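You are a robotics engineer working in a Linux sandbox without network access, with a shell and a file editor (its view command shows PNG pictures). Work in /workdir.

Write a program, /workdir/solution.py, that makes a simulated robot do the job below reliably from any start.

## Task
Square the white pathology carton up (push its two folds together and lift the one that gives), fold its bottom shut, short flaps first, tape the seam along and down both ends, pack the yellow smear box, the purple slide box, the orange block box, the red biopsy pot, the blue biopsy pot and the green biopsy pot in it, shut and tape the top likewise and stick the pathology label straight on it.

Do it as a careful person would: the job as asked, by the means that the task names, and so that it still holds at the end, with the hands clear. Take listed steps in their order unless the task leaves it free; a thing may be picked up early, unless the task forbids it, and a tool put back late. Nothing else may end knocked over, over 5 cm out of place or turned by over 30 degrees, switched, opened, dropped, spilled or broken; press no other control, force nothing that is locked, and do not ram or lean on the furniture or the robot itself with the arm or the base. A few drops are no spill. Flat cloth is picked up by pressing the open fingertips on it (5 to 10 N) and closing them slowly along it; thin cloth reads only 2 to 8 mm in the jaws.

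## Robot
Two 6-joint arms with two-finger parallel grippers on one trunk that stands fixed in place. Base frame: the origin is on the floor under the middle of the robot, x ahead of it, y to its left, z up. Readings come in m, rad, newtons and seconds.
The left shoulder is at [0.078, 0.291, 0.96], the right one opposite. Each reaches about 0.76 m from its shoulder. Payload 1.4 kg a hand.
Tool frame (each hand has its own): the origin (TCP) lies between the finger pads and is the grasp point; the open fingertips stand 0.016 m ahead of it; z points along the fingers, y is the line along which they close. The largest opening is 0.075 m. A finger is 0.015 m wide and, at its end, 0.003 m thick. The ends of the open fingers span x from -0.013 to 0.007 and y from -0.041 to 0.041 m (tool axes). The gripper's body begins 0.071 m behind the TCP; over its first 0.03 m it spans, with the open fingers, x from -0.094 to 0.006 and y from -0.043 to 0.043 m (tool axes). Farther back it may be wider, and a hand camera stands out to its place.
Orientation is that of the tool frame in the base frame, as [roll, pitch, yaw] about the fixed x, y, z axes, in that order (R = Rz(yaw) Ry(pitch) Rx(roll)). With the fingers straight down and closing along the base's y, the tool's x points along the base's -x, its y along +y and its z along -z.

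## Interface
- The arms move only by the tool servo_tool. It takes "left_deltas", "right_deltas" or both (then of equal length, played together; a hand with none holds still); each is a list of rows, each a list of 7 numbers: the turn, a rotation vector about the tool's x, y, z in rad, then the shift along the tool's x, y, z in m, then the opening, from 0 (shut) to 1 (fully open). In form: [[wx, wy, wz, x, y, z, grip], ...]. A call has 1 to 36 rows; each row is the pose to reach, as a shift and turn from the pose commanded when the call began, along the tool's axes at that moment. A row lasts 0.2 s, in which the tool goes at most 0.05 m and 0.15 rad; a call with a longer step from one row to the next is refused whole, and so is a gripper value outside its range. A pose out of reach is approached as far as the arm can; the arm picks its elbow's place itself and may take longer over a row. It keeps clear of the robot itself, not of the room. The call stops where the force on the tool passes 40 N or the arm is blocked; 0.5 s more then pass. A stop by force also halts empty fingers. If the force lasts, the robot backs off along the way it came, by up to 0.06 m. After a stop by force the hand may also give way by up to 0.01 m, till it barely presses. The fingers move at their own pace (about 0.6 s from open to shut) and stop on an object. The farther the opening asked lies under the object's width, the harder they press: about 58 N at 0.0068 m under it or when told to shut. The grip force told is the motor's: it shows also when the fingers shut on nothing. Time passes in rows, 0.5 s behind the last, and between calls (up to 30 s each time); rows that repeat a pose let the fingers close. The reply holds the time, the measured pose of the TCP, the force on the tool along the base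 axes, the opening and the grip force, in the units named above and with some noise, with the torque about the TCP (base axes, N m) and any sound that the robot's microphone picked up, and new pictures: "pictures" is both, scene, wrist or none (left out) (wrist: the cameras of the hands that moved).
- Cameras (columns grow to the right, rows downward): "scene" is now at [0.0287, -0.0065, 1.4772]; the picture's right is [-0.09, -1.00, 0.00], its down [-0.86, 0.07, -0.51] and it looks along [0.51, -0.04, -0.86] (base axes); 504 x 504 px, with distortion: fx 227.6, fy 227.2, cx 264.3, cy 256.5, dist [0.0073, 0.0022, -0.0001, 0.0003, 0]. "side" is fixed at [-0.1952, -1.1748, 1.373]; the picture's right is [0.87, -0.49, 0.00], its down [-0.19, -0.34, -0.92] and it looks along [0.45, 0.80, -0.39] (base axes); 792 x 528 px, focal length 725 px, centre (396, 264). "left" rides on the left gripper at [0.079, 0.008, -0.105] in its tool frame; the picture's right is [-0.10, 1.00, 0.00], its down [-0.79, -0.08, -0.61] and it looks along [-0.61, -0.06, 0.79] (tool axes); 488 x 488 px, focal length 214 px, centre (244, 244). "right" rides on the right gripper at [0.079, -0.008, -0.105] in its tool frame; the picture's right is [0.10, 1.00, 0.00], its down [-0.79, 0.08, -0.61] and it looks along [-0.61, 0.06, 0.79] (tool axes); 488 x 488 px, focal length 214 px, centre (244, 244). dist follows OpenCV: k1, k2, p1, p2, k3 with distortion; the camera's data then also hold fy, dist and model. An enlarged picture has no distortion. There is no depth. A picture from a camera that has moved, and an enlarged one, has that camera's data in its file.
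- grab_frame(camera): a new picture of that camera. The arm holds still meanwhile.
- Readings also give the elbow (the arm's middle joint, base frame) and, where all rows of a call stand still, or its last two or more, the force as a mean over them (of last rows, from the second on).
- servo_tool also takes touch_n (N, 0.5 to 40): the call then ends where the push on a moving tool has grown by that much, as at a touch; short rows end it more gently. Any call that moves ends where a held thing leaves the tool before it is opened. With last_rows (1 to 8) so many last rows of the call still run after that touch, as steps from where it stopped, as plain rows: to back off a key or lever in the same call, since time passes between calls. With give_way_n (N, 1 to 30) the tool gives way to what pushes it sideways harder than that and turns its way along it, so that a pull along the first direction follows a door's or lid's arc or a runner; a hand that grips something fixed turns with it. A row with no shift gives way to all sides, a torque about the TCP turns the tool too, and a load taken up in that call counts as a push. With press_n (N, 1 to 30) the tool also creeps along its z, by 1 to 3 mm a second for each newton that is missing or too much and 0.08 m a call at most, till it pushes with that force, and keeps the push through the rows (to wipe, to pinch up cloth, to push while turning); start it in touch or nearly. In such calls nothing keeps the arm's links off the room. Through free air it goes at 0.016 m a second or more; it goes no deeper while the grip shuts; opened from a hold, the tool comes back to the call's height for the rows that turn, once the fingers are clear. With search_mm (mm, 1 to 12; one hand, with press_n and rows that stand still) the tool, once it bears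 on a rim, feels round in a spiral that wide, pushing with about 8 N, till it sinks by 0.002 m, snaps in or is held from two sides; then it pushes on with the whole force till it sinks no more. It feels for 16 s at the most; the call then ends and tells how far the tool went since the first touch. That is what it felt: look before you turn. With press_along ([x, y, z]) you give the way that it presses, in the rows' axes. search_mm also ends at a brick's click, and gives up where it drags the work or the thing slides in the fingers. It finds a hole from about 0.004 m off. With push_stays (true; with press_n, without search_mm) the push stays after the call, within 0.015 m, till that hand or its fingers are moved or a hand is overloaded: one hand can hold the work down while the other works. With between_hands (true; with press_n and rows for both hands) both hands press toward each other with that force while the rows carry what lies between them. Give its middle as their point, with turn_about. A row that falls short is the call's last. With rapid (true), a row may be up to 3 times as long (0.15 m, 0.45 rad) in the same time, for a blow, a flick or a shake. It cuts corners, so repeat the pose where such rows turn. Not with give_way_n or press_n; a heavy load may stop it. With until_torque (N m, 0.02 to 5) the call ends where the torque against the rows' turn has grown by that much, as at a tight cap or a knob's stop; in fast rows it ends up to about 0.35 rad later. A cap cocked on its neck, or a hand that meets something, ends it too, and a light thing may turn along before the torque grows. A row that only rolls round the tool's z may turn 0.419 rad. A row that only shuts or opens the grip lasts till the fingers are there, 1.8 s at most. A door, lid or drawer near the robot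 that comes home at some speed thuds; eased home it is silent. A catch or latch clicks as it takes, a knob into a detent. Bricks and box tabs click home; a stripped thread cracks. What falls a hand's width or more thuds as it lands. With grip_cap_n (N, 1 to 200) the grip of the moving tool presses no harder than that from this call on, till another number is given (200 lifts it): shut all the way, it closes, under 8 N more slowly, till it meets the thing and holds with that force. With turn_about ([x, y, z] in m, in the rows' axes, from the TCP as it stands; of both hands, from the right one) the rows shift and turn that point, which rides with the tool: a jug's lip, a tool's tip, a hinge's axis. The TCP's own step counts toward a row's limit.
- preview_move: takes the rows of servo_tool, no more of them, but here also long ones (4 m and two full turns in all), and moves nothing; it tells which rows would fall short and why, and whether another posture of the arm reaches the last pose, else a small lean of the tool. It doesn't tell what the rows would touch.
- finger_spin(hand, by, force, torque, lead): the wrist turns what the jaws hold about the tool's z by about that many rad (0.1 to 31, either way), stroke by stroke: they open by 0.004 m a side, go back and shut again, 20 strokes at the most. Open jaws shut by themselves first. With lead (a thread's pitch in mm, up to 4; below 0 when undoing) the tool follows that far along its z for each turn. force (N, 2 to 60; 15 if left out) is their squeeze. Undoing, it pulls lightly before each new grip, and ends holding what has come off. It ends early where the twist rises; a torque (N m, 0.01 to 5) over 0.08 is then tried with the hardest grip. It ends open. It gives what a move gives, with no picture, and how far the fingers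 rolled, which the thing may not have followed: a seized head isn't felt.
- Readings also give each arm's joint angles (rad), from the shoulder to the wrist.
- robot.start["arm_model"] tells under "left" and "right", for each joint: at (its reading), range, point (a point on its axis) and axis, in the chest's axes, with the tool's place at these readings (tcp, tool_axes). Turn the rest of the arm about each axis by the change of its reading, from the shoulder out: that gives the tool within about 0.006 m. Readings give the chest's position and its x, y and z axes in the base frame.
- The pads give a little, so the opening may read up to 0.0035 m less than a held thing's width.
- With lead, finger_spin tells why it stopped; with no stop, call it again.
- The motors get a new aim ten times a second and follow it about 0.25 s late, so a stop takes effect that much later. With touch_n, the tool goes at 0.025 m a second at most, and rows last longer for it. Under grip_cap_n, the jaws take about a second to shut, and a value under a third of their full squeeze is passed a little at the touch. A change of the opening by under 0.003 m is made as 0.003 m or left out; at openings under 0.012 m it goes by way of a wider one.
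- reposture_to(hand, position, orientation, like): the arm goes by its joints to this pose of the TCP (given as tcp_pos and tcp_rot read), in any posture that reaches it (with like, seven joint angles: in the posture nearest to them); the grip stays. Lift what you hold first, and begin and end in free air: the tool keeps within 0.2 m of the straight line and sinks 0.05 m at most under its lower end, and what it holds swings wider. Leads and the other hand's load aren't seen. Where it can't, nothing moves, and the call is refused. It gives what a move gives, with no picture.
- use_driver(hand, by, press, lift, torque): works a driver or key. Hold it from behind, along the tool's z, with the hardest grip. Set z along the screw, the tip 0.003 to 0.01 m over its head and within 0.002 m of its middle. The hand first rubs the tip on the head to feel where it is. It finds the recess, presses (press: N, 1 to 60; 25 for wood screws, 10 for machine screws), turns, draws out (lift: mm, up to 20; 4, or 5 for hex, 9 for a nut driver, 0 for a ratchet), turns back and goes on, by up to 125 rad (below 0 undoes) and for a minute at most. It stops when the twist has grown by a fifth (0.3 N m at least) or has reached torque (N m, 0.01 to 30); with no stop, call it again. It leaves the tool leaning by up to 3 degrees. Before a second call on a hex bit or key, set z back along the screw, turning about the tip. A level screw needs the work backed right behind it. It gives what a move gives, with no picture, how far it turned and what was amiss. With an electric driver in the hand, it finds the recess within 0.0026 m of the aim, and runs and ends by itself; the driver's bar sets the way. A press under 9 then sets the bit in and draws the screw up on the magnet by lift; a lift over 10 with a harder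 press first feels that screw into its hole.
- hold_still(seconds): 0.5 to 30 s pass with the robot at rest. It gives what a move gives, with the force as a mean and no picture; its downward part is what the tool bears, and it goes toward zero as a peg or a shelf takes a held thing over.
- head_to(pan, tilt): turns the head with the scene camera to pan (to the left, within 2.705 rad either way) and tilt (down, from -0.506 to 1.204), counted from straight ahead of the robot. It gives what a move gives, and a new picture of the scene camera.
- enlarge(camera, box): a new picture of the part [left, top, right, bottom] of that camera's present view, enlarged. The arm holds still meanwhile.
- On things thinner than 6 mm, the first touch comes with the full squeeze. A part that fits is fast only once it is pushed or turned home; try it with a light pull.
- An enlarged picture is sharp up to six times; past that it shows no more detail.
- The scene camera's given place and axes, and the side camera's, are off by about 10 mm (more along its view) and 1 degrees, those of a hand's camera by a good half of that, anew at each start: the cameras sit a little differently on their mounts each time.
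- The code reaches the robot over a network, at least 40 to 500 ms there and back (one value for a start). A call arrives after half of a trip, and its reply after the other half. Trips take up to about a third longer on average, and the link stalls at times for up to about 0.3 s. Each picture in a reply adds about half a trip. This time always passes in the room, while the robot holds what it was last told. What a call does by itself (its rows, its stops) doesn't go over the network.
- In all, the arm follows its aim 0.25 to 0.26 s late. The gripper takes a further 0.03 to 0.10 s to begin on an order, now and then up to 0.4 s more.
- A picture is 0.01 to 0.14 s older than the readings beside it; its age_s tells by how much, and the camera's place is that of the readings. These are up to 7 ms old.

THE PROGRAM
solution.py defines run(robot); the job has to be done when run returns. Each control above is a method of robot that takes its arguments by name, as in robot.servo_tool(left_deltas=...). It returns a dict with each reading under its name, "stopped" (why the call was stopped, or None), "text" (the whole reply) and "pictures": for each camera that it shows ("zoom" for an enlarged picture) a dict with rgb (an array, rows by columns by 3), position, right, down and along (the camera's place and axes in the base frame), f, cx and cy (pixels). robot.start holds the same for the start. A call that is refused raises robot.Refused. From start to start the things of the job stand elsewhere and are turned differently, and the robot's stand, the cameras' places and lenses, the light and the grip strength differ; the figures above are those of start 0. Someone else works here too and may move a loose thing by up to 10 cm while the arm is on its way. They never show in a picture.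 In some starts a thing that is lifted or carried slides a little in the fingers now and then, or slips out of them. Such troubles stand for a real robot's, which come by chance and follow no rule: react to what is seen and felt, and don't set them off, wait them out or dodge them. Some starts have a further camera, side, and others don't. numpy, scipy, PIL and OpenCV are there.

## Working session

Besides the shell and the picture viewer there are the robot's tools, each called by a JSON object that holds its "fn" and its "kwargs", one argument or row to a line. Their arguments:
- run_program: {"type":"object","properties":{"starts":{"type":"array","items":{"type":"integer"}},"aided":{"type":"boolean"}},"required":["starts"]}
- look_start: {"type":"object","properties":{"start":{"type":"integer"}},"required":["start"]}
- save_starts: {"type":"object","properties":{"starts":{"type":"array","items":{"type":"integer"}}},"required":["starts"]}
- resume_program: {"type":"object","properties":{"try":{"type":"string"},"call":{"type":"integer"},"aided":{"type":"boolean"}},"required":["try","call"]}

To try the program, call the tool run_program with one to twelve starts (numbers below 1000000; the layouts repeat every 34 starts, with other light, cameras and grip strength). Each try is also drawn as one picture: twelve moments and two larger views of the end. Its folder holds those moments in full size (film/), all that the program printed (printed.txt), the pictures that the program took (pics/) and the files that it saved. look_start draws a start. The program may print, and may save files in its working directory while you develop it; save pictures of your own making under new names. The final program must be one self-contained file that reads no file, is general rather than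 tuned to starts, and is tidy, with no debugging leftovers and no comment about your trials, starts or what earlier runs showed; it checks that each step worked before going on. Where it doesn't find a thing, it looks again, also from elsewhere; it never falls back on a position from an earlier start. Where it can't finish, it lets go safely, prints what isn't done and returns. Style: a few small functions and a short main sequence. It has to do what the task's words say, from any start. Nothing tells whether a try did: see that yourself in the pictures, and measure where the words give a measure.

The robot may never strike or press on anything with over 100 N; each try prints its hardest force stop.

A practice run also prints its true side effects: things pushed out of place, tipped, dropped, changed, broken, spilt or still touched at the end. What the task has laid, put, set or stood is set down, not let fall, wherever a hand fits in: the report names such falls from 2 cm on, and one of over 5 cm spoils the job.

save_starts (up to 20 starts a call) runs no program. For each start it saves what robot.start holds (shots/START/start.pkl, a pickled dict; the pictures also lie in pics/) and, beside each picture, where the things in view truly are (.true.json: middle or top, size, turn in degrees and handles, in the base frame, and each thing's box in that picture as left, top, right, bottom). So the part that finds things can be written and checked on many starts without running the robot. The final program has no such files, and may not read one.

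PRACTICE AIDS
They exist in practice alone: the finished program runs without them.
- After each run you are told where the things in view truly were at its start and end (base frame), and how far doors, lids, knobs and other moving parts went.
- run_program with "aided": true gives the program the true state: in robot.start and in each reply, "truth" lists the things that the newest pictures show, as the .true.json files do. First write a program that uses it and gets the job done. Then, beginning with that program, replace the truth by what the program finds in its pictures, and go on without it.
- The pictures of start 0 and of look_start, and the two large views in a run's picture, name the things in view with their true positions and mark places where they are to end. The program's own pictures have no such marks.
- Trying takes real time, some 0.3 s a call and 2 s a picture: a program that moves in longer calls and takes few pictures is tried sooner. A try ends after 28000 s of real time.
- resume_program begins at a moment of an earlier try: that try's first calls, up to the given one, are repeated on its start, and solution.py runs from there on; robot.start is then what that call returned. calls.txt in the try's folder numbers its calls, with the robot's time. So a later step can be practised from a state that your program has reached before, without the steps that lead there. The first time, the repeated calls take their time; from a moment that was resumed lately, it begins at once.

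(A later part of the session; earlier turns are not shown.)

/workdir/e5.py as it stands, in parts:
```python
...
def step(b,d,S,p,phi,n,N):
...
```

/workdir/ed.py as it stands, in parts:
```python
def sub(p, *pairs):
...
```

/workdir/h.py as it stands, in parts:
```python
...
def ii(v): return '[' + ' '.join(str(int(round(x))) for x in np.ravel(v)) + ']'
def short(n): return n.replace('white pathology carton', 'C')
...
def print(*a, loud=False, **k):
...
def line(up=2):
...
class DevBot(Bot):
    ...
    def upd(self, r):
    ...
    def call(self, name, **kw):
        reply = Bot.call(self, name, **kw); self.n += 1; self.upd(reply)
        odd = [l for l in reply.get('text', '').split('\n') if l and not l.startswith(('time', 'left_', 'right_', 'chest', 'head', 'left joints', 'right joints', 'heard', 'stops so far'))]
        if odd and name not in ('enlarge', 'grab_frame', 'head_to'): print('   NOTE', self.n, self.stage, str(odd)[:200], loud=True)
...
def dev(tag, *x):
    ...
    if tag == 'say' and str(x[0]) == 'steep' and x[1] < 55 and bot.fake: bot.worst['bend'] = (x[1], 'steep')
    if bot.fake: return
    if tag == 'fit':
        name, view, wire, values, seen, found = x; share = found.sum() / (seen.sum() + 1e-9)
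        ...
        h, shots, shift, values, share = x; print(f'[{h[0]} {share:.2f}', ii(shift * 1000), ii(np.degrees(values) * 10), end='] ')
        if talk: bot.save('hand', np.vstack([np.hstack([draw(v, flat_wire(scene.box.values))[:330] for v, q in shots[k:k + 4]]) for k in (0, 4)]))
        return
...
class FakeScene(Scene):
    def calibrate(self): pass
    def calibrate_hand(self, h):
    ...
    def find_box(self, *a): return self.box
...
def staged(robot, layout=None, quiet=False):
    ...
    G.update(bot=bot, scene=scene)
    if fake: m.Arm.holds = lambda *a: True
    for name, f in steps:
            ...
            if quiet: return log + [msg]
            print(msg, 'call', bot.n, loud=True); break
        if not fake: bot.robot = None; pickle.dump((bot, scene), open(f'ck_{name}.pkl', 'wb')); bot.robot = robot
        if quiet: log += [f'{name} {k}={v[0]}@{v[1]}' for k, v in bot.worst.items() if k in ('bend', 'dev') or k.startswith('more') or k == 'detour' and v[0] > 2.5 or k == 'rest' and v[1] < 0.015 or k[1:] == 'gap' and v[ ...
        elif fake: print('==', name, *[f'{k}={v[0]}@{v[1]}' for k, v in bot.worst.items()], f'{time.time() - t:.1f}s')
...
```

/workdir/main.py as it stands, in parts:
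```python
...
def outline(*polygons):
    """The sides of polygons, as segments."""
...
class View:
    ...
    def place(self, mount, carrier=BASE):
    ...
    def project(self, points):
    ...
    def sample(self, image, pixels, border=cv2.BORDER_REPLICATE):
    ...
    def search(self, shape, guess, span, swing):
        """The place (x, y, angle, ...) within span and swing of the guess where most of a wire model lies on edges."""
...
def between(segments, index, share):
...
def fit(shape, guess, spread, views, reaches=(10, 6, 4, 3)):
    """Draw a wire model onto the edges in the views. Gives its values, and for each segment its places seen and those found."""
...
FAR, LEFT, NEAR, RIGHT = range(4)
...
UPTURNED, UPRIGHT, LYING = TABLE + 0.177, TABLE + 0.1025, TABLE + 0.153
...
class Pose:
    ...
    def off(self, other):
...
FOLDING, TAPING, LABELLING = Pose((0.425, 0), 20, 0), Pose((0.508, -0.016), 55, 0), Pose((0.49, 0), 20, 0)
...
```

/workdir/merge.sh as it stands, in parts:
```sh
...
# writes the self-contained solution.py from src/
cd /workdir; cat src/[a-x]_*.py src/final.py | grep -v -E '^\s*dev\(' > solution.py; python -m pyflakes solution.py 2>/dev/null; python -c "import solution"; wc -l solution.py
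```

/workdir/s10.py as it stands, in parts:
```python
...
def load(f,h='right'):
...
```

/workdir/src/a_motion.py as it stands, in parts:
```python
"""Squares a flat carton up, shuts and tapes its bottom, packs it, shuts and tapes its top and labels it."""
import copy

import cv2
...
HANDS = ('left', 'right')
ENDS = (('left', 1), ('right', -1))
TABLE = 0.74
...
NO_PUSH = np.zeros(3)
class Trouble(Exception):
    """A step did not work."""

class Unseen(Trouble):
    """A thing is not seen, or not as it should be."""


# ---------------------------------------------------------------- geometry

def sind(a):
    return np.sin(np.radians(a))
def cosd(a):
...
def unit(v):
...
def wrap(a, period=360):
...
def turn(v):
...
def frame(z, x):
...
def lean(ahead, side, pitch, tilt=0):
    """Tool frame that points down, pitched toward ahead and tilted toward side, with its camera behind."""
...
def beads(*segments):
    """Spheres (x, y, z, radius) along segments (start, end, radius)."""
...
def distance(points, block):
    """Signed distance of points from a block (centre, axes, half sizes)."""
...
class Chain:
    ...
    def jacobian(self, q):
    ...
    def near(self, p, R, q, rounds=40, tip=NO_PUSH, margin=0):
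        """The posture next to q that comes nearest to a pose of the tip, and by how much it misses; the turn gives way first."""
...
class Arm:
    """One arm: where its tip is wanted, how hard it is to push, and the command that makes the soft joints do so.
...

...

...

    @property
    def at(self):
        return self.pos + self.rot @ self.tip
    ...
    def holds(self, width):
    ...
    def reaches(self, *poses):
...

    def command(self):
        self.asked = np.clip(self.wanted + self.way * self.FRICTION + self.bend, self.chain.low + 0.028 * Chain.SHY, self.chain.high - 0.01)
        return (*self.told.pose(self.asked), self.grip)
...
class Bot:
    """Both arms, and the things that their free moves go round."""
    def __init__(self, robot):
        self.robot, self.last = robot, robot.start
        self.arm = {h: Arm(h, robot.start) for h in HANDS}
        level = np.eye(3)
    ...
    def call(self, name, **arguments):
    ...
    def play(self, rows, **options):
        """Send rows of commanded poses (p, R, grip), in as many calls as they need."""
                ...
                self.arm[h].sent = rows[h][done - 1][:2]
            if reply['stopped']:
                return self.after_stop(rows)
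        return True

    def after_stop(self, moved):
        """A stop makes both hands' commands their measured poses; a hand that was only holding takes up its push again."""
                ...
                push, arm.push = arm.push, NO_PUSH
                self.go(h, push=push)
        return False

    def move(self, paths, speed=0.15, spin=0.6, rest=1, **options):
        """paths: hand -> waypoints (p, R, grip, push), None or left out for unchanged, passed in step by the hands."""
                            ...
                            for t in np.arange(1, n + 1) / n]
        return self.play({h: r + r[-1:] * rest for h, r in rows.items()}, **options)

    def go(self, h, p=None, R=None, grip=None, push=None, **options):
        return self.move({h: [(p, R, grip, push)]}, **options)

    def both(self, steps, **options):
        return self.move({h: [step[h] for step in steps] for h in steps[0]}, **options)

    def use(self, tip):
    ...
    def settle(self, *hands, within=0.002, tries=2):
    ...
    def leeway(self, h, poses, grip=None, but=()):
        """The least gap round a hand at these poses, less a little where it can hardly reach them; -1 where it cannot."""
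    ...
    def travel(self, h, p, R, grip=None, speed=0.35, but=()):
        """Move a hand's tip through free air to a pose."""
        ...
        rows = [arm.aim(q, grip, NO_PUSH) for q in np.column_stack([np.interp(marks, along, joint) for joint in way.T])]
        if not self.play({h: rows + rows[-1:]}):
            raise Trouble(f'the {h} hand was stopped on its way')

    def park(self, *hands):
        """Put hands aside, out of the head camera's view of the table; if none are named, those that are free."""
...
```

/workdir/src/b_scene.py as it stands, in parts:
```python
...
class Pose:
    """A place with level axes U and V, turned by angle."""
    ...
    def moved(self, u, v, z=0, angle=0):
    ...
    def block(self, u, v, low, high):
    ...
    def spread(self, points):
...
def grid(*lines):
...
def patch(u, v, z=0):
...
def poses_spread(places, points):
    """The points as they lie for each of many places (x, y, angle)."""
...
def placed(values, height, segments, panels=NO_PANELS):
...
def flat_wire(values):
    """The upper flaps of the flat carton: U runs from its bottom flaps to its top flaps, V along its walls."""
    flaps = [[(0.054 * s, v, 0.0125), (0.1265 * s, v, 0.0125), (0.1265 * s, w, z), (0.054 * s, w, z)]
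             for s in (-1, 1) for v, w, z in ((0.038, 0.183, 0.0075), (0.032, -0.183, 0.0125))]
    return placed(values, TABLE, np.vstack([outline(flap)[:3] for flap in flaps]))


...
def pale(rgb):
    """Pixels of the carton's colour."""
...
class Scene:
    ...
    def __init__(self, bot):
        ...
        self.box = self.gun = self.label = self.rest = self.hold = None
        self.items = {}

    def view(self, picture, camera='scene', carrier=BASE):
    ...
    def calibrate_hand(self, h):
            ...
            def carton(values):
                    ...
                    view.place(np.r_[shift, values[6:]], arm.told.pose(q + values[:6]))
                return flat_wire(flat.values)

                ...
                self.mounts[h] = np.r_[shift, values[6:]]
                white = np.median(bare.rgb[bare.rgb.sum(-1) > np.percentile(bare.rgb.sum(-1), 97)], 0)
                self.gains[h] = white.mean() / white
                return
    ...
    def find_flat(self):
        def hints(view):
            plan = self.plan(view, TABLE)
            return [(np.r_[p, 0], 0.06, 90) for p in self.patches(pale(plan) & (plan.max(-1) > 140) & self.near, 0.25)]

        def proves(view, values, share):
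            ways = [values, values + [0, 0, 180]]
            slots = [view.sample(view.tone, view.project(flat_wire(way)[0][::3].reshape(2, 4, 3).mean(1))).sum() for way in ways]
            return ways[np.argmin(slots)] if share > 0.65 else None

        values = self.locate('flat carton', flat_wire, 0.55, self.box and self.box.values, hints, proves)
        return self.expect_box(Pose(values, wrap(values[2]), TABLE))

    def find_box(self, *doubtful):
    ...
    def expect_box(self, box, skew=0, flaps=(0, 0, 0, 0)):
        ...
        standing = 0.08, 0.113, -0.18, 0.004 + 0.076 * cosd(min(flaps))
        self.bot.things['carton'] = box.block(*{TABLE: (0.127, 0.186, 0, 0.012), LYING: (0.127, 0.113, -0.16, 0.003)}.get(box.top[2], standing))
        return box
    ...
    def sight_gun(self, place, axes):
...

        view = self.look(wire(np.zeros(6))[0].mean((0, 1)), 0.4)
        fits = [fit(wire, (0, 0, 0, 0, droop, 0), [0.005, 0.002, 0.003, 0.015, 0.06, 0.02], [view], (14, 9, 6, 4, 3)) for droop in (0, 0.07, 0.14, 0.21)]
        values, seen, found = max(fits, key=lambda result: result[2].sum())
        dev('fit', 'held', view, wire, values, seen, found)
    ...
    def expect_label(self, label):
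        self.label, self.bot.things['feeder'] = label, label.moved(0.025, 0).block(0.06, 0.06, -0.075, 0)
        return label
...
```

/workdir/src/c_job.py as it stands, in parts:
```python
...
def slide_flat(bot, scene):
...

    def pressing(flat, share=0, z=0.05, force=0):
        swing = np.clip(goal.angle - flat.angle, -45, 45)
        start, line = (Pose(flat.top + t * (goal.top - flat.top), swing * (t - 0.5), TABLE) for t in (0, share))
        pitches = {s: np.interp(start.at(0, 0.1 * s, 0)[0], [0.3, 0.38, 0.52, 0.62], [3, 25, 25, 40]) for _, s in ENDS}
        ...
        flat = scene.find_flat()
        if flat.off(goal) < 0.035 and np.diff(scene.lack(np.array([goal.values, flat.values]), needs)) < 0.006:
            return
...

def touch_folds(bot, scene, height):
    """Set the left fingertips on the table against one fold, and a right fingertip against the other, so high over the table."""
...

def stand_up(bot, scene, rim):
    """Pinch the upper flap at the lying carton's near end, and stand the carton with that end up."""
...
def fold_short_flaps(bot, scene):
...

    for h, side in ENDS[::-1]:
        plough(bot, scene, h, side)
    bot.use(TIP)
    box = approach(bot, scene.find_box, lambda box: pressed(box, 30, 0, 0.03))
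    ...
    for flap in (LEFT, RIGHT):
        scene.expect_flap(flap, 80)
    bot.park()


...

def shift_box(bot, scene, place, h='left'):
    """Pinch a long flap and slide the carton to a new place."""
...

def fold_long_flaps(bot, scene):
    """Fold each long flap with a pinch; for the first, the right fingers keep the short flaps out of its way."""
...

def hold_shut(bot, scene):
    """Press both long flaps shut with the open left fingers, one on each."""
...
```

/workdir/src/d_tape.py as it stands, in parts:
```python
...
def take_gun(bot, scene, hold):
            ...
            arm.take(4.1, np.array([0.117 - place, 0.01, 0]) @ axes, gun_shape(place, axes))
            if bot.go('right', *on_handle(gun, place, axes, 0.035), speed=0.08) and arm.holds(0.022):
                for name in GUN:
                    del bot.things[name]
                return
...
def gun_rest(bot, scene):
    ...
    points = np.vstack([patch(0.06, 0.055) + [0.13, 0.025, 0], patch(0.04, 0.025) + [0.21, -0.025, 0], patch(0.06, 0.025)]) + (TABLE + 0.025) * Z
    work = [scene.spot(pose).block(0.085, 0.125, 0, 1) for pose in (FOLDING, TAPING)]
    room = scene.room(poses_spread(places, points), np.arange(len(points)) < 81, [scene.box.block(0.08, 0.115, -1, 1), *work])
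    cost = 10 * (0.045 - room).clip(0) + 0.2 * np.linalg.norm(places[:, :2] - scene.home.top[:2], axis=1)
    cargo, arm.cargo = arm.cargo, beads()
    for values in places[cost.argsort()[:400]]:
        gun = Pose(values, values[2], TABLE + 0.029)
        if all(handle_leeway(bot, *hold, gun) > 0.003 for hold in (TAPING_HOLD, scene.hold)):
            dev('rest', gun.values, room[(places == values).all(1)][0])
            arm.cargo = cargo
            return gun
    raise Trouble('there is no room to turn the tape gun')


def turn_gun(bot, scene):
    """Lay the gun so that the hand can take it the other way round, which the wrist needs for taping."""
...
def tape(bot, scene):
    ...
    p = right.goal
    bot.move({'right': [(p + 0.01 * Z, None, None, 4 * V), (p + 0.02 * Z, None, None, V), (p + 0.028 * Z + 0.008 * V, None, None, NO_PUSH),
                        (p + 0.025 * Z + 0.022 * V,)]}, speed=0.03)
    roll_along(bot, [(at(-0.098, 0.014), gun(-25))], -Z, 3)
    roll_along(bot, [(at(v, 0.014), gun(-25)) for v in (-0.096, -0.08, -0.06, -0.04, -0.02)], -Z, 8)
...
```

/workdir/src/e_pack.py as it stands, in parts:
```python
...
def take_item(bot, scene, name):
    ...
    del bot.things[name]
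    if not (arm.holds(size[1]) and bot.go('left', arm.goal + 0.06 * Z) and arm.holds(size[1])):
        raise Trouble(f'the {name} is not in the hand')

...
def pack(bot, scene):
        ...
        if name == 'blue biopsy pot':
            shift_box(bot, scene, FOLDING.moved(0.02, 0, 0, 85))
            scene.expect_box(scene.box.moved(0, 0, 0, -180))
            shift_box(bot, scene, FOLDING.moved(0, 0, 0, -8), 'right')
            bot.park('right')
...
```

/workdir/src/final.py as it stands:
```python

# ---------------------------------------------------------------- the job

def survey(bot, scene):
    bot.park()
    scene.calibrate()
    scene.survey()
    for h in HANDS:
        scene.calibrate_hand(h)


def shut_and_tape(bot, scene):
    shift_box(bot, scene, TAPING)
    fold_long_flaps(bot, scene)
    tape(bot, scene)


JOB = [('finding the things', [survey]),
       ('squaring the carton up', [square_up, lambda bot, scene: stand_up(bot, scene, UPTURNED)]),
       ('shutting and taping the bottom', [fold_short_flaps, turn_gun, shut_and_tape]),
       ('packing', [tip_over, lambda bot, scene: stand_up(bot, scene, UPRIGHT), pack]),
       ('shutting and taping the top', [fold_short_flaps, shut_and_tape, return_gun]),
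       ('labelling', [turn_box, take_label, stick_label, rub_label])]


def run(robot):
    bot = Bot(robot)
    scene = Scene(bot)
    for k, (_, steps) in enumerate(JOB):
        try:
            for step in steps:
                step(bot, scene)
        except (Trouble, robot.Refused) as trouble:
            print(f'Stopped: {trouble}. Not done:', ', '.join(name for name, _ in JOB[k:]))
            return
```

View /workdir/v/a.png

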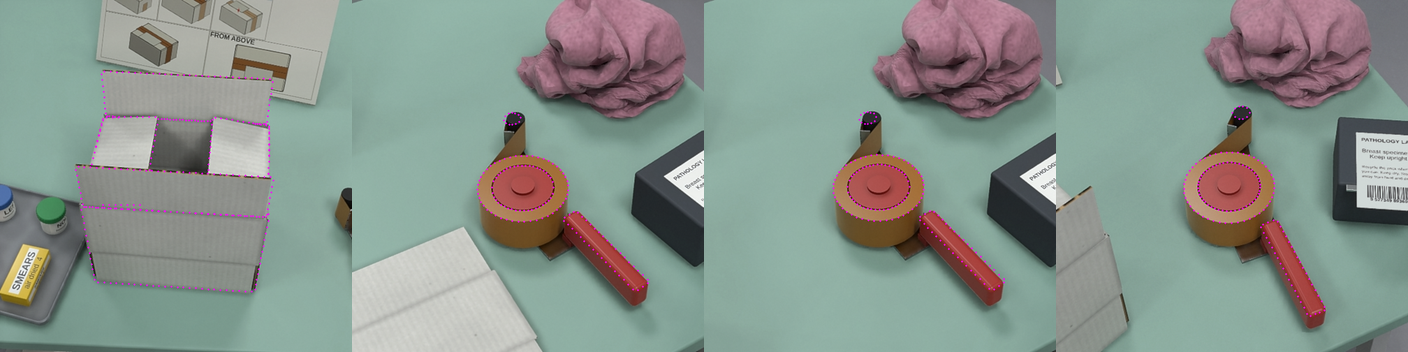

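```bash
cd /workdir; cp -r src old_src12; cat ed.py; python - <<'E'
from ed import *
sub('src/a_motion.py',
('''class Unseen(Trouble):
    """A thing is not seen, or not as it should be."""
''','''class Unseen(Trouble):
    """A thing is not seen, or not as it should be."""


class Stopped(Trouble):
    """The robot has cut a move short."""
'''),
('''            if reply['stopped']:
                return self.after_stop(rows)
        return True
''','''            if reply['stopped']:
                self.after_stop(rows)
                raise Stopped(reply['stopped'])
'''),
('''                self.go(h, push=push)
        return False
''','''                self.go(h, push=push)
'''),
("        return self.play({h: r + r[-1:] * rest","        self.play({h: r + r[-1:] * rest"),
("        return self.move({h: [(p, R, grip, push)]}, **options)","        self.move({h: [(p, R, grip, push)]}, **options)"),
("        return self.move({h: [step[h] for step in steps]","        self.move({h: [step[h] for step in steps]"),
('''        if not self.play({h: rows + rows[-1:]}):
            raise Trouble(f'the {h} hand was stopped on its way')
''','''        self.play({h: rows + rows[-1:]})
'''),
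('''    def command(self):
''','''    def softness(self, way):
        """How far the tool's command has to lead for each newton that the tip pushes this way."""
        J = self.chain.jacobian(self.wanted)
        return np.linalg.norm(J[:3] @ (J.T @ np.r_[way, np.cross(self.R @ self.tip, way)] / self.STIFFNESS))

    def command(self):
'''))
sub('src/b_scene.py',
('''    """The upper flaps of the flat carton: U runs from its bottom flaps to its top flaps, V along its walls."""
    flaps = [[(0.054 * s, v, 0.0125), (0.1265 * s, v, 0.0125), (0.1265 * s, w, z), (0.054 * s, w, z)]
             for s in (-1, 1) for v, w, z in ((0.038, 0.183, 0.0075), (0.032, -0.183, 0.0125))]
    return placed(values, TABLE, np.vstack([outline(flap)[:3] for flap in flaps]))
''','''    """The upper flaps of the flat carton, which may gape by an angle: U runs from its bottom flaps to its top flaps, V along its walls."""
    raised = 0.15 * np.array([0, 1 - cosd(values[3]), sind(values[3])])
    flaps = [np.array([(0.054 * s, v, 0.0125), (0.1265 * s, v, 0.0125), (0.1265 * s, w, z), (0.054 * s, w, z)]) + np.outer([1, 1, w < 0, w < 0], raised)
             for s in (-1, 1) for v, w, z in ((0.038, 0.183, 0.0075), (0.032, -0.183, 0.0125))]
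    return placed(values, TABLE, np.vstack([outline(flap)[:3] for flap in flaps]))
'''),
("return flat_wire(flat.values)","return flat_wire(np.r_[flat.values, 0])"),
('''                white = np.median(bare.rgb[bare.rgb.sum(-1) > np.percentile(bare.rgb.sum(-1), 97)], 0)
''','''                white = np.median([view.sample(view.rgb, view.project(flat.spread(patch(0.06, 0.1)))) for view, _ in shots], (0, 1))
'''),
('''            return [(np.r_[p, 0], 0.06, 90) for p in self.patches(pale(plan) & (plan.max(-1) > 140) & self.near, 0.25)]

        def proves(view, values, share):
            ways = [values, values + [0, 0, 180]]
            slots = [view.sample(view.tone, view.project(flat_wire(way)[0][::3].reshape(2, 4, 3).mean(1))).sum() for way in ways]
            return ways[np.argmin(slots)] if share > 0.65 else None

        values = self.locate('flat carton', flat_wire, 0.55, self.box and self.box.values, hints, proves)
        return self.expect_box(Pose(values, wrap(values[2]), TABLE))
''','''            return [(np.r_[p, 0, 0], 0.06, 90) for p in self.patches(pale(plan) & (plan.max(-1) > 140) & self.near, 0.25)]

        def proves(view, values, share):
            if self.box is None:
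                ways = [values, values + [0, 0, 180, 0]]
                values = min(ways, key=lambda way: view.sample(view.tone, view.project(flat_wire(way)[0][::3].reshape(2, 4, 3).mean(1))).sum())
            elif share < 0.9:
                fits = [fit(flat_wire, view.search(flat_wire, np.r_[self.box.values, gape], 0.1, 24), [0.01, 0.01, 4, 0.2 + min(gape, 4)], [view], (7, 4, 3))
                        for gape in (0, 5, 10, 16, 24, 33, 44, 56, 70)]
                values, seen, found = max(fits, key=lambda result: 2 * result[2].sum() - result[1].sum())
                dev("fit", "gape", view, flat_wire, values, seen, found)
                share = found.sum() / (seen.sum() + 4)
            return values if share > 0.65 else None

        values = self.locate('flat carton', flat_wire, 0.55, self.box and np.r_[self.box.values, self.gape], hints, proves, [0.2 + min(self.gape, 4)])
        self.gape = values[3] * (values[3] > 2)
        return self.expect_box(Pose(values, wrap(values[2]), TABLE))
'''),
("        self.items = {}\n","        self.items, self.gape = {}, 0\n"),
("{TABLE: (0.127, 0.186, 0, 0.012),","{TABLE: (0.127, 0.186, 0, 0.012 + 0.15 * sind(self.gape)),"),
('''        view = self.look(wire(np.zeros(6))[0].mean((0, 1)), 0.4)
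        fits = [fit(wire, (0, 0, 0, 0, droop, 0), [0.005, 0.002, 0.003, 0.015, 0.06, 0.02], [view], (14, 9, 6, 4, 3)) for droop in (0, 0.07, 0.14, 0.21)]
''','''        with arm.bare():
            view = self.look(wire(np.zeros(6))[0].mean((0, 1)), 0.4)
        fits = [fit(wire, (0, 0, depth, 0, droop, 0), [0.005, 0.004, 0.006, 0.02, 0.06, 0.025], [view], (12, 8, 6, 4, 3))
                for depth, droop in grid([-0.012, 0, 0.012], [-0.08, 0, 0.08, 0.16, 0.24])]
'''),
("label.moved(0.025, 0).block(0.06, 0.06, -0.075, 0)","label.moved(0.015, 0).block(0.07, 0.06, -0.075, 0)"),
)
sub('src/a_motion.py',
("import copy\n","import contextlib\nimport copy\n"),
('''    @property
    def at(self):''','''    @contextlib.contextmanager
    def bare(self):
        """Leave what the hand holds out of its body for a while."""
        cargo, self.cargo = self.cargo, beads()
        try:
            yield
        finally:
            self.cargo = cargo

    @property
    def at(self):'''))
between('src/d_tape.py',"    work = [scene.spot","def turn_gun",'''    work = [scene.spot(pose).block(0.085, 0.125, 0, 1) for pose in (FOLDING, TAPING)]
    room = scene.room(poses_spread(places, points), np.arange(len(points)) < 81, [scene.box.block(0.08, 0.115, -1, 1), bot.things['feeder'], *work])
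    cost = 10 * (0.045 - room).clip(0) + 0.2 * np.linalg.norm(places[:, :2] - scene.home.top[:2], axis=1)
    with arm.bare():
        for values in places[cost.argsort()[:400]]:
            gun = Pose(values, values[2], TABLE + 0.029)
            if all(handle_leeway(bot, *hold, gun) > 0.003 for hold in (TAPING_HOLD, scene.hold)):
                dev('rest', gun.values, room[(places == values).all(1)][0])
                return gun
    raise Trouble('there is no room to turn the tape gun')


''')
E
grep -n "def between" -A8 ed.py; python - <<'E'
import pickle,sys
sys.path.insert(0,'/workdir')
import h,main as m, numpy as np
from main import *
bot,scene=pickle.load(open('runs/106_start5/ck_gunturn.pkl','rb'))
points = np.vstack([patch(0.06, 0.055) + [0.13, 0.025, 0], patch(0.04, 0.025) + [0.21, -0.025, 0], patch(0.06, 0.025)]) + (TABLE + 0.025) * Z
P=poses_spread(scene.rest.values[None],points)
print(scene.room(P,np.arange(len(points))<81,[]), distance(P,scene.label.moved(0.015,0).block(0.07,0.06,-0.075,0)).min(), scene.label.values)
E
```

```text
def sub(p, *pairs):
    p='/workdir/'+p; s=open(p).read()
    for a,b in pairs:
        assert a in s, (p,a)
        s=s.replace(a,b)
    open(p,'w').write(s)
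def between(p, a, b, new):
    p='/workdir/'+p; s=open(p).read(); i=s.index(a); j=s.index(b,i+1) if b else len(s)
    open(p,'w').write(s[:i]+new+s[j:])
7:def between(p, a, b, new):
8-    p='/workdir/'+p; s=open(p).read(); i=s.index(a); j=s.index(b,i+1) if b else len(s)
9-    open(p,'w').write(s[:i]+new+s[j:])
[0.021] -0.008353927608507297 [ 0.456 -0.372  3.828]
```

```bash
cd /workdir; python - <<'E'
from ed import *
sub('src/c_job.py',
("def pressing(flat, share=0, z=0.05, force=0):","def pressing(flat, share=0, z=None, force=0):"),
("        swing = np.clip(goal.angle - flat.angle, -45, 45)\n","        swing, z = np.clip(goal.angle - flat.angle, -45, 45), z or 0.05 + 0.15 * sind(scene.gape)\n"),
("        if flat.off(goal) < 0.035 and np.diff(","        if scene.gape > 20 or flat.off(goal) < 0.035 and np.diff("))
between('src/c_job.py',"def touch_folds","def stand_up",'''def swung(flat, a):
    """How far the right fold has moved when the carton is a degrees open."""
    return 0.15 * ((1 - cosd(a)) * flat.V + sind(a) * Z)


def diagonal(a):
    return np.hypot(0.22 + 0.15 * cosd(a), 0.15 * sind(a))


def touch_folds(bot, scene, height):
    """Set the left fingertips on the table against one fold, and a right fingertip against the other, so high over the table."""
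    left, right = bot.arm['left'], bot.arm['right']

    def at_folds(flat, z=0.05):
        frames = {tilt: turn(np.radians(tilt) * flat.U) @ lean(flat.U, flat.V, 20) for tilt in (-38, -32, -26, 16)}
        tilt = max((-38, -32, -26), key=lambda tilt: bot.leeway('left', [(flat.at(0, 0.197, 0.003), frames[tilt])], 0, ['carton']) - tilt / 2500)
        return {'left': (flat.at(0, 0.197, z + 0.003), frames[tilt], 0), 'right': (flat.at(0, -0.198, z) + swung(flat, scene.gape), frames[16], 1)}

    left.tip, right.tip = np.array([0.002, -0.003, 0.016]), np.array([0.002, -0.0375, 0.016])
    flat = approach(bot, scene.find_flat, at_folds)
    bot.both([at_folds(flat, 0.02)])
    bot.settle()
    bot.move({h: [pose, (None, None, None, -3 * Z)] for h, pose in at_folds(flat, 0).items()}, speed=0.03)
    pl, pr = np.r_[left.goal[:2], left.at[2]], np.r_[right.goal[:2], right.at[2] + height]
    for inward in (0.001, 0.005, 0.01, 0.016):
        bot.go('right', pr + inward * flat.V, push=NO_PUSH, speed=0.02)
        for _ in range(2):
            if abs(right.at[2] - pr[2]) > 0.001:
                bot.settle('right', within=0, tries=1)
    bot.go('left', pl - 0.012 * flat.V, speed=0.015)
    bot.move({'left': [(None, None, None, -4 * flat.V - 2 * Z)], 'right': [(None, None, None, 4 * flat.V)]}, speed=0.03)
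    dev('say', 'touch', np.linalg.norm(right.at - left.at), right.at[2] - pr[2], left.at[2], pr[2], np.degrees(np.arcsin(left.R[:, 2] @ flat.V)), flat.values, scene.gape)
    return flat


def lift_fold(bot, flat, gape, most):
    """Push the two folds together and lift the right one, with less force as the carton gives. Tells where that fold lay."""
    left, right = bot.arm['left'], bot.arm['right']
    start, excess = right.at - swung(flat, gape), np.linalg.norm(right.at - left.at) - diagonal(gape)
    most = min(most, 0.15 / right.softness(flat.V))
    steps = [(gape + min(0.7 * force, 11), force) for force in np.linspace(8, most, 6)] + [(a, most) for a in (16, 22, 29, 37, 46, 55) if a > gape + 12]
    for a, force in steps if abs(excess) < 0.016 else ():
        p, force = start + swung(flat, a) - 0.012 * Z * np.clip(a / 45 - 0.2, 0, 1), min(force, 5.6 / sind(a))
        push = force * unit(np.r_[right.at[:2], p[2]] - left.at)
        bot.move({'left': [(None, None, None, push * [1, 1, 0] - 3 * Z)], 'right': [(p, None, None, -push)]}, speed=0.04)
        slip = diagonal(a) + excess - np.linalg.norm(right.at - left.at) - 0.0007 * (force - 4)
        dev('gape', a, force, slip, right.at - start)
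        if not -0.02 < slip < 0.018:
            break
        if (a, steps[-1][1]) == steps[-1]:
            return start
    bot.move({'left': [(None, None, None, -2 * flat.V - 2 * Z)], 'right': [(None, None, None, 2 * flat.V)]})
    bot.move({'left': [(left.at, None, None, NO_PUSH)], 'right': [(start + swung(flat, gape + 4), None, None, flat.V)]}, speed=0.06)
    bot.move({'left': [(left.goal + 0.01 * flat.V,)], 'right': [(right.goal - 0.02 * flat.V, None, None, NO_PUSH)]}, speed=0.06)
    raise Trouble('the carton does not open')


def square_up(bot, scene):
    """Open the carton and fold it past square, as it springs back."""
    def fold(a, along, down):
        return start + swung(flat, a) - 0.012 * Z, None, None, along * flat.V - down * Z

    slide_flat(bot, scene)
    height, force = ((0.0075, 22), (0.006, 26), (0.009, 26))[bot.tries % 3]
    flat = touch_folds(bot, scene, height)
    start = lift_fold(bot, flat, scene.gape, force)
    angles = [a for a in range(60, 96, 5) if a > scene.gape + 10]
    bot.move({'left': [(None, None, None, -2 * flat.V - 3 * Z)], 'right': [fold(a, max(2, 10 - a / 10), (a - 47) / 6) for a in angles]}, speed=0.06)
    bot.go('right', *fold(98, 0.5, 10))
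    dev('square')
    bot.move({'left': [(None, None, None, NO_PUSH), (bot.arm['left'].goal + 0.03 * flat.V + 0.04 * Z,)]})
    scene.expect_box(flat.moved(0, 0.075).raised(LYING))
    try:
        bot.park('left')
        bot.move({'right': [fold(a, 0, 10) for a in range(100, 121, 5)]}, speed=0.06)
        bot.move({'right': [fold(a, 0, 8) for a in range(125, 141, 5)]}, speed=0.06, rest=30)
        dev('overfolded')
        bot.move({'right': [fold(a, 0, 2) for a in range(140, 84, -5)]}, speed=0.08)
        bot.move({'right': [(fold(a, 0, 0)[0] + way, None, None, NO_PUSH) for a, way in ((85, 0.005 * Z), (75, 0.012 * Z), (85, 0.05 * (Z - flat.V)))]}, speed=0.05)
        bot.park()
        dev('left')
        scene.find_box()
        if abs(scene.skew) > 12:
            raise Trouble('the carton springs back')
    except Trouble:
        scene.gape = 70
        scene.expect_box(flat)
        raise


''')
between('src/c_job.py',"def shift_box","def fold_long_flaps",'''def shift_box(bot, scene, place, within=0.025, swing=0):
    """Slide the carton to a place by a long flap, in as many pinches as the hands need for it."""
    def held(box, end, side, pitch, back=0):
        a = max(scene.flaps[FAR if side > 0 else NEAR], 0)
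        along, out = cosd(a) * Z - side * sind(a) * box.U, end * box.V
        R = frame(-cosd(pitch) * out - sind(pitch) * along, sind(pitch) * out - cosd(pitch) * along)
        return box.at(0.0765 * side, 0.045 * end, 0) + 0.048 * along - back * R[:, 2], R

    def path(box):
        return [Pose(values, values[2], box.top[2]) for values in np.linspace(box.values, goal.values, 7)]

    def merit(h, *hold):
        poses = [held(scene.box, *hold, 0.06)] + [held(box, *hold) for box in path(scene.box)]
        count = next((k for k, pose in enumerate(poses) if bot.leeway(h, [pose], 0.5, ['carton']) < 0.002), len(poses))
        return count - 1 if count < len(poses) or bot.arm[h].reaches(held(goal, *hold, 0.06)) else count - 1.5

    goal = scene.spot(place.raised(scene.box.top[2]), swing=swing)
    bot.use(TIP)
    for _ in range(5):
        if scene.find_box().off(goal) < within:
            return
        bot.park()
        ways = [(h, end, side * end, pitch) for pitch in (48, 33, 65, 85) for side in (1, -1) for h, end in ENDS]
        count, _, (h, *hold) = max((merit(*way), -k, way) for k, way in enumerate(ways))
        dev('way', count, h, hold)
        if count < 2:
            break
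        stops = path(pinch(bot, scene, h, lambda box, back: held(box, *hold, back)))[1:int(count)]
        bot.move({h: [held(box, *hold) for box in stops]}, speed=0.06, spin=0.35)
        scene.expect_box(stops[-1], 0, scene.flaps)
        let_go(bot, h)
    raise Trouble('the carton cannot be slid to its place')


''')
sub('src/c_job.py',
('''    for h, side in ENDS[::-1]:
        plough(bot, scene, h, side)
''','''    shift_box(bot, scene, FOLDING, 0.05, 15)
    for (h, side), flap in zip(ENDS[::-1], (RIGHT, LEFT)):
        if scene.flaps[flap] < 25:
            plough(bot, scene, h, side)
'''),
('''        scene.expect_flap(flap, 80)
    bot.park()
''','''        scene.expect_flap(flap, 85)
    bot.park()
    scene.find_box(LEFT, RIGHT)
    if min(scene.flaps[[LEFT, RIGHT]]) < 65:
        raise Trouble('the short flaps do not stay down')
'''))
between('src/c_job.py',"def fold_long_flaps","def hold_shut",'''def fold_long_flap(bot, scene, side):
    """Fold a long flap with a pinch; for the first, the right fingers keep the short flaps out of its way."""
    flap = FAR if side > 0 else NEAR
    start, first = max(scene.flaps[flap], 0), max(scene.flaps[[FAR, NEAR]]) < 20
    bot.park('right')
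    box = pinch(bot, scene, 'left', lambda box, back: pinched(box, side, start, back))
    if first:
        bot.arm['right'].tip = TIP
        bot.travel('right', box.at(-0.012 * side, 0, 0.1), lean(box.U, box.V, 36), 1)
        bot.go('right', box.at(-0.012 * side, 0, 0.035))
        bot.settle('right')
        bot.go('right', box.at(-0.012 * side, 0, -0.018), speed=0.05)
    bot.move({'left': [pinched(box, side, a, 0, 4) for a in np.linspace(start, 45, 4)[1:]]}, speed=0.05, spin=0.4)
    if first:
        bot.move({'right': [(box.at(-0.015, 0, 0.1),), (box.at(-0.06, -0.06, 0.13),)]})
    bot.move({'left': [pinched(box, side, a, 0, 6) for a in (60, 72, 84)]}, spin=0.4, rest=40)
    dev('84')
    bot.move({'left': [pinched(box, side, a) for a in (65, 45)]}, spin=0.4)
    let_go(bot, 'left')
    scene.expect_flap(flap, 43)


def fold_long_flaps(bot, scene):
    shift_box(bot, scene, TAPING)
    for side, flap in ((1, FAR), (-1, NEAR)):
        if scene.flaps[flap] < 35:
            fold_long_flap(bot, scene, side)
    bot.park()
    scene.find_box(FAR, NEAR)
    if min(scene.flaps[[FAR, NEAR]]) < 35:
        raise Trouble('the long flaps do not stay down')


''')
sub('src/e_pack.py',
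('''            shift_box(bot, scene, FOLDING.moved(0.02, 0, 0, 85))
''','''            shift_box(bot, scene, FOLDING.moved(0.02, 0, 0, 85), 0.05)
'''),
("shift_box(bot, scene, FOLDING.moved(0, 0, 0, -8), 'right')","shift_box(bot, scene, FOLDING.moved(0, 0, 0, -8))"),
("    if not (arm.holds(size[1]) and bot.go('left', arm.goal + 0.06 * Z) and arm.holds(size[1])):\n","    if arm.holds(size[1]):\n        bot.go('left', arm.goal + 0.06 * Z)\n    if not arm.holds(size[1]):\n"))
sub('src/d_tape.py',
('''            if bot.go('right', *on_handle(gun, place, axes, 0.035), speed=0.08) and arm.holds(0.022):
''','''            bot.go('right', *on_handle(gun, place, axes, 0.035), speed=0.08)
            if arm.holds(0.022):
'''),
('''    bot.move({'right': [(p + 0.01 * Z, None, None, 4 * V), (p + 0.02 * Z, None, None, V), (p + 0.028 * Z + 0.008 * V, None, None, NO_PUSH),
                        (p + 0.025 * Z + 0.022 * V,)]}, speed=0.03)
''','''    bot.move({'right': [(p + 0.01 * Z, None, None, 4 * V), (p + 0.02 * Z, None, None, V), (p + 0.034 * Z + 0.004 * V, None, None, NO_PUSH)]}, speed=0.03)
    bot.settle('right', within=0.006)
    bot.go('right', p + 0.034 * Z + 0.024 * V, speed=0.03)
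    bot.settle('right', within=0.006)
'''))
sub('src/a_motion.py',("        self.robot, self.last = robot, robot.start\n","        self.robot, self.last, self.tries = robot, robot.start, 0\n"))
open('src/y_steps.py','w').write('''

# ---------------------------------------------------------------- the job

def survey(bot, scene):
    bot.park()
    scene.calibrate()
    scene.survey()
    for h in HANDS:
        scene.calibrate_hand(h)


def withdraw(bot, scene):
    """Stop pressing, let go and bring the hands clear."""
    bot.move({h: [(arm.at, None, None, NO_PUSH)] for h, arm in bot.arm.items()})
    for h, arm in bot.arm.items():
        if arm.weight:
            raise Trouble('a thing is still in the hand')
        if arm.at[2] < 1.0 and abs(arm.at[1]) < 0.5:
            bot.go(h, grip=max(arm.grip, 0.3), rest=3, grip_cap_n=200)
            bot.go(h, arm.goal - 0.04 * arm.R[:, 2] + 0.02 * Z, speed=0.08)
    bot.park()


def persist(bot, scene, step, tries=3):
    for bot.tries in range(tries):
        try:
            return step(bot, scene)
        except Trouble as trouble:
            dev('retry', trouble)
            if bot.tries == tries - 1:
                raise
            withdraw(bot, scene)
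''')
open('src/z_main.py','w').write('''

def once(step, tries=1):
    return lambda bot, scene: persist(bot, scene, step, tries)


STEPS = [('survey', survey), ('square', once(square_up, 6)),
         ('stand', lambda bot, scene: stand_up(bot, scene, UPTURNED)),
         ('shorts', once(fold_short_flaps, 3)), ('gunturn', turn_gun),
         ('longs', once(fold_long_flaps, 3)), ('tape', tape), ('tipover', tip_over),
         ('stand2', lambda bot, scene: stand_up(bot, scene, UPRIGHT)),
         ('pack', pack), ('shorts2', once(fold_short_flaps, 3)),
         ('longs2', once(fold_long_flaps, 3)), ('tape2', tape), ('gunback', return_gun),
         ('turn', turn_box), ('peel', take_label), ('stick', stick_label), ('rub', rub_label)]
''')
sub('h.py',
('''        reply = Bot.call(self, name, **kw); self.n += 1; self.upd(reply)
''','''        if not hasattr(self, 'real'): self.real = {h: a.reading for h, a in self.arm.items()}; self.J = []
        before = {h: a.q for h, a in self.arm.items()}; reply = Bot.call(self, name, **kw); self.n += 1; self.upd(reply)
        if name == 'servo_tool' and not self.fake:
            for h, a in self.arm.items():
                rows = []
                if h + '_deltas' in kw:
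                    p, R = self.real[h]; q = a.q
                    for d in kw[h + '_deltas'][::-1]: q = a.told.near(p + R @ d[3:6], R @ turn(d[:3]), q, 6)[0]; rows.insert(0, q)
                    d = kw[h + '_deltas'][-1]; self.real[h] = p + R @ d[3:6], R @ turn(d[:3])
                if reply['stopped']: self.real[h] = a.reading
                if rows: self.J.append(dict(n=self.n, h=h, stage=self.stage, line=line(), rows=np.array(rows), q=a.q, q0=before[h], wanted=a.wanted, bend=a.bend, way=a.way, push=a.push, weight=a.weight, centre=a.centre, w=np.r_[reply[h + '_force'], reply[h + '_ft_torque']], t=reply['time'], stop=reply['stopped']))
'''),
("    if bot.fake: return\n    if tag == 'fit':","""    if tag == 'way' and bot.fake:
        if x[0] < 7 or x[2][2] != 48 or x[2][0] != x[2][1]: bot.worst[f'more way{len(bot.worst)}'] = (x[0], x[1][0] + ii(x[2]))
        return
    if tag == 'retry':
        tb = [t for t in traceback.extract_tb(x[0].__traceback__) if t.name not in ('staged', '<lambda>', 'go', 'both', 'move', 'travel', 'reach', 'route', '<listcomp>', 'persist', 'play')]
        if bot.fake: raise x[0]
        print('   RETRY', bot.n, bot.stage, ' '.join(f'{t.name[:8]}:{t.lineno}' for t in tb), str(x[0])[:60], loud=True); return
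    if bot.fake: return
    if tag == 'way': print('   way', *x); return
    if tag == 'gape':
        scene.look(scene.box.top, 0.5); t = bot.T.get('C left wall', {})
        print(f"   a{x[0]:.0f} F{x[1]:.0f} slip{x[2] * 1000:.0f} z{x[3][2] * 1000:.0f} ={t.get('now', -1):.0f}", end=''); return
    if tag == 'fit':"""),
("        if not fake: bot.robot = None; pickle","        if not fake: pickle.dump(bot.J, open('joints.pkl', 'wb')); bot.robot = None; pickle"),
("            print(msg, 'call', bot.n, loud=True); break","            print(msg, 'call', bot.n, loud=True)\n            if not fake: pickle.dump(bot.J, open('joints.pkl', 'wb'))\n            break"),
("flat_wire(scene.box.values)","flat_wire(np.r_[scene.box.values, 0])"),
("    if fake: m.Arm.holds = lambda *a: True","    if fake: m.Arm.holds = lambda *a: True; bot.dry = True"))
sub('src/c_job.py',("        if not -0.02 < slip < 0.018:","        if not -0.02 < slip < 0.018:"))
sub('merge.sh',("src/[a-x]_*.py","src/[a-y]_*.py"))
E
NOROUTE=1 CUT=300 TAIL=40 G=-0.008 S=0 ./go.sh "" rub "all" all
```

```text
5 | gunturn rest=[30 -39 69]@0.013 | shorts2 rgap=-0.009@plough:1274
19 | peel bend=64@
20 | stand dev=5@rstand_up:1247 | peel bend=56@
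21 | pack more yel=13@
23 | stand dev=10@rstand_up:1247 | longs more way0=7@l[1 -1 48] | stand2 dev=3@rstand_up:1247 | pack dev=8@lput_item:1734
26 | stand dev=6@rstand_up:1240
29 | stand dev=4@rstand_up:1247
31 | pack more ora=-20@
32 | gunturn rest=[26 -10 -59]@0.009
33 | gunturn rest=[35 -39 58]@0.012 | pack more pur=-26@ | peel bend=72@
```

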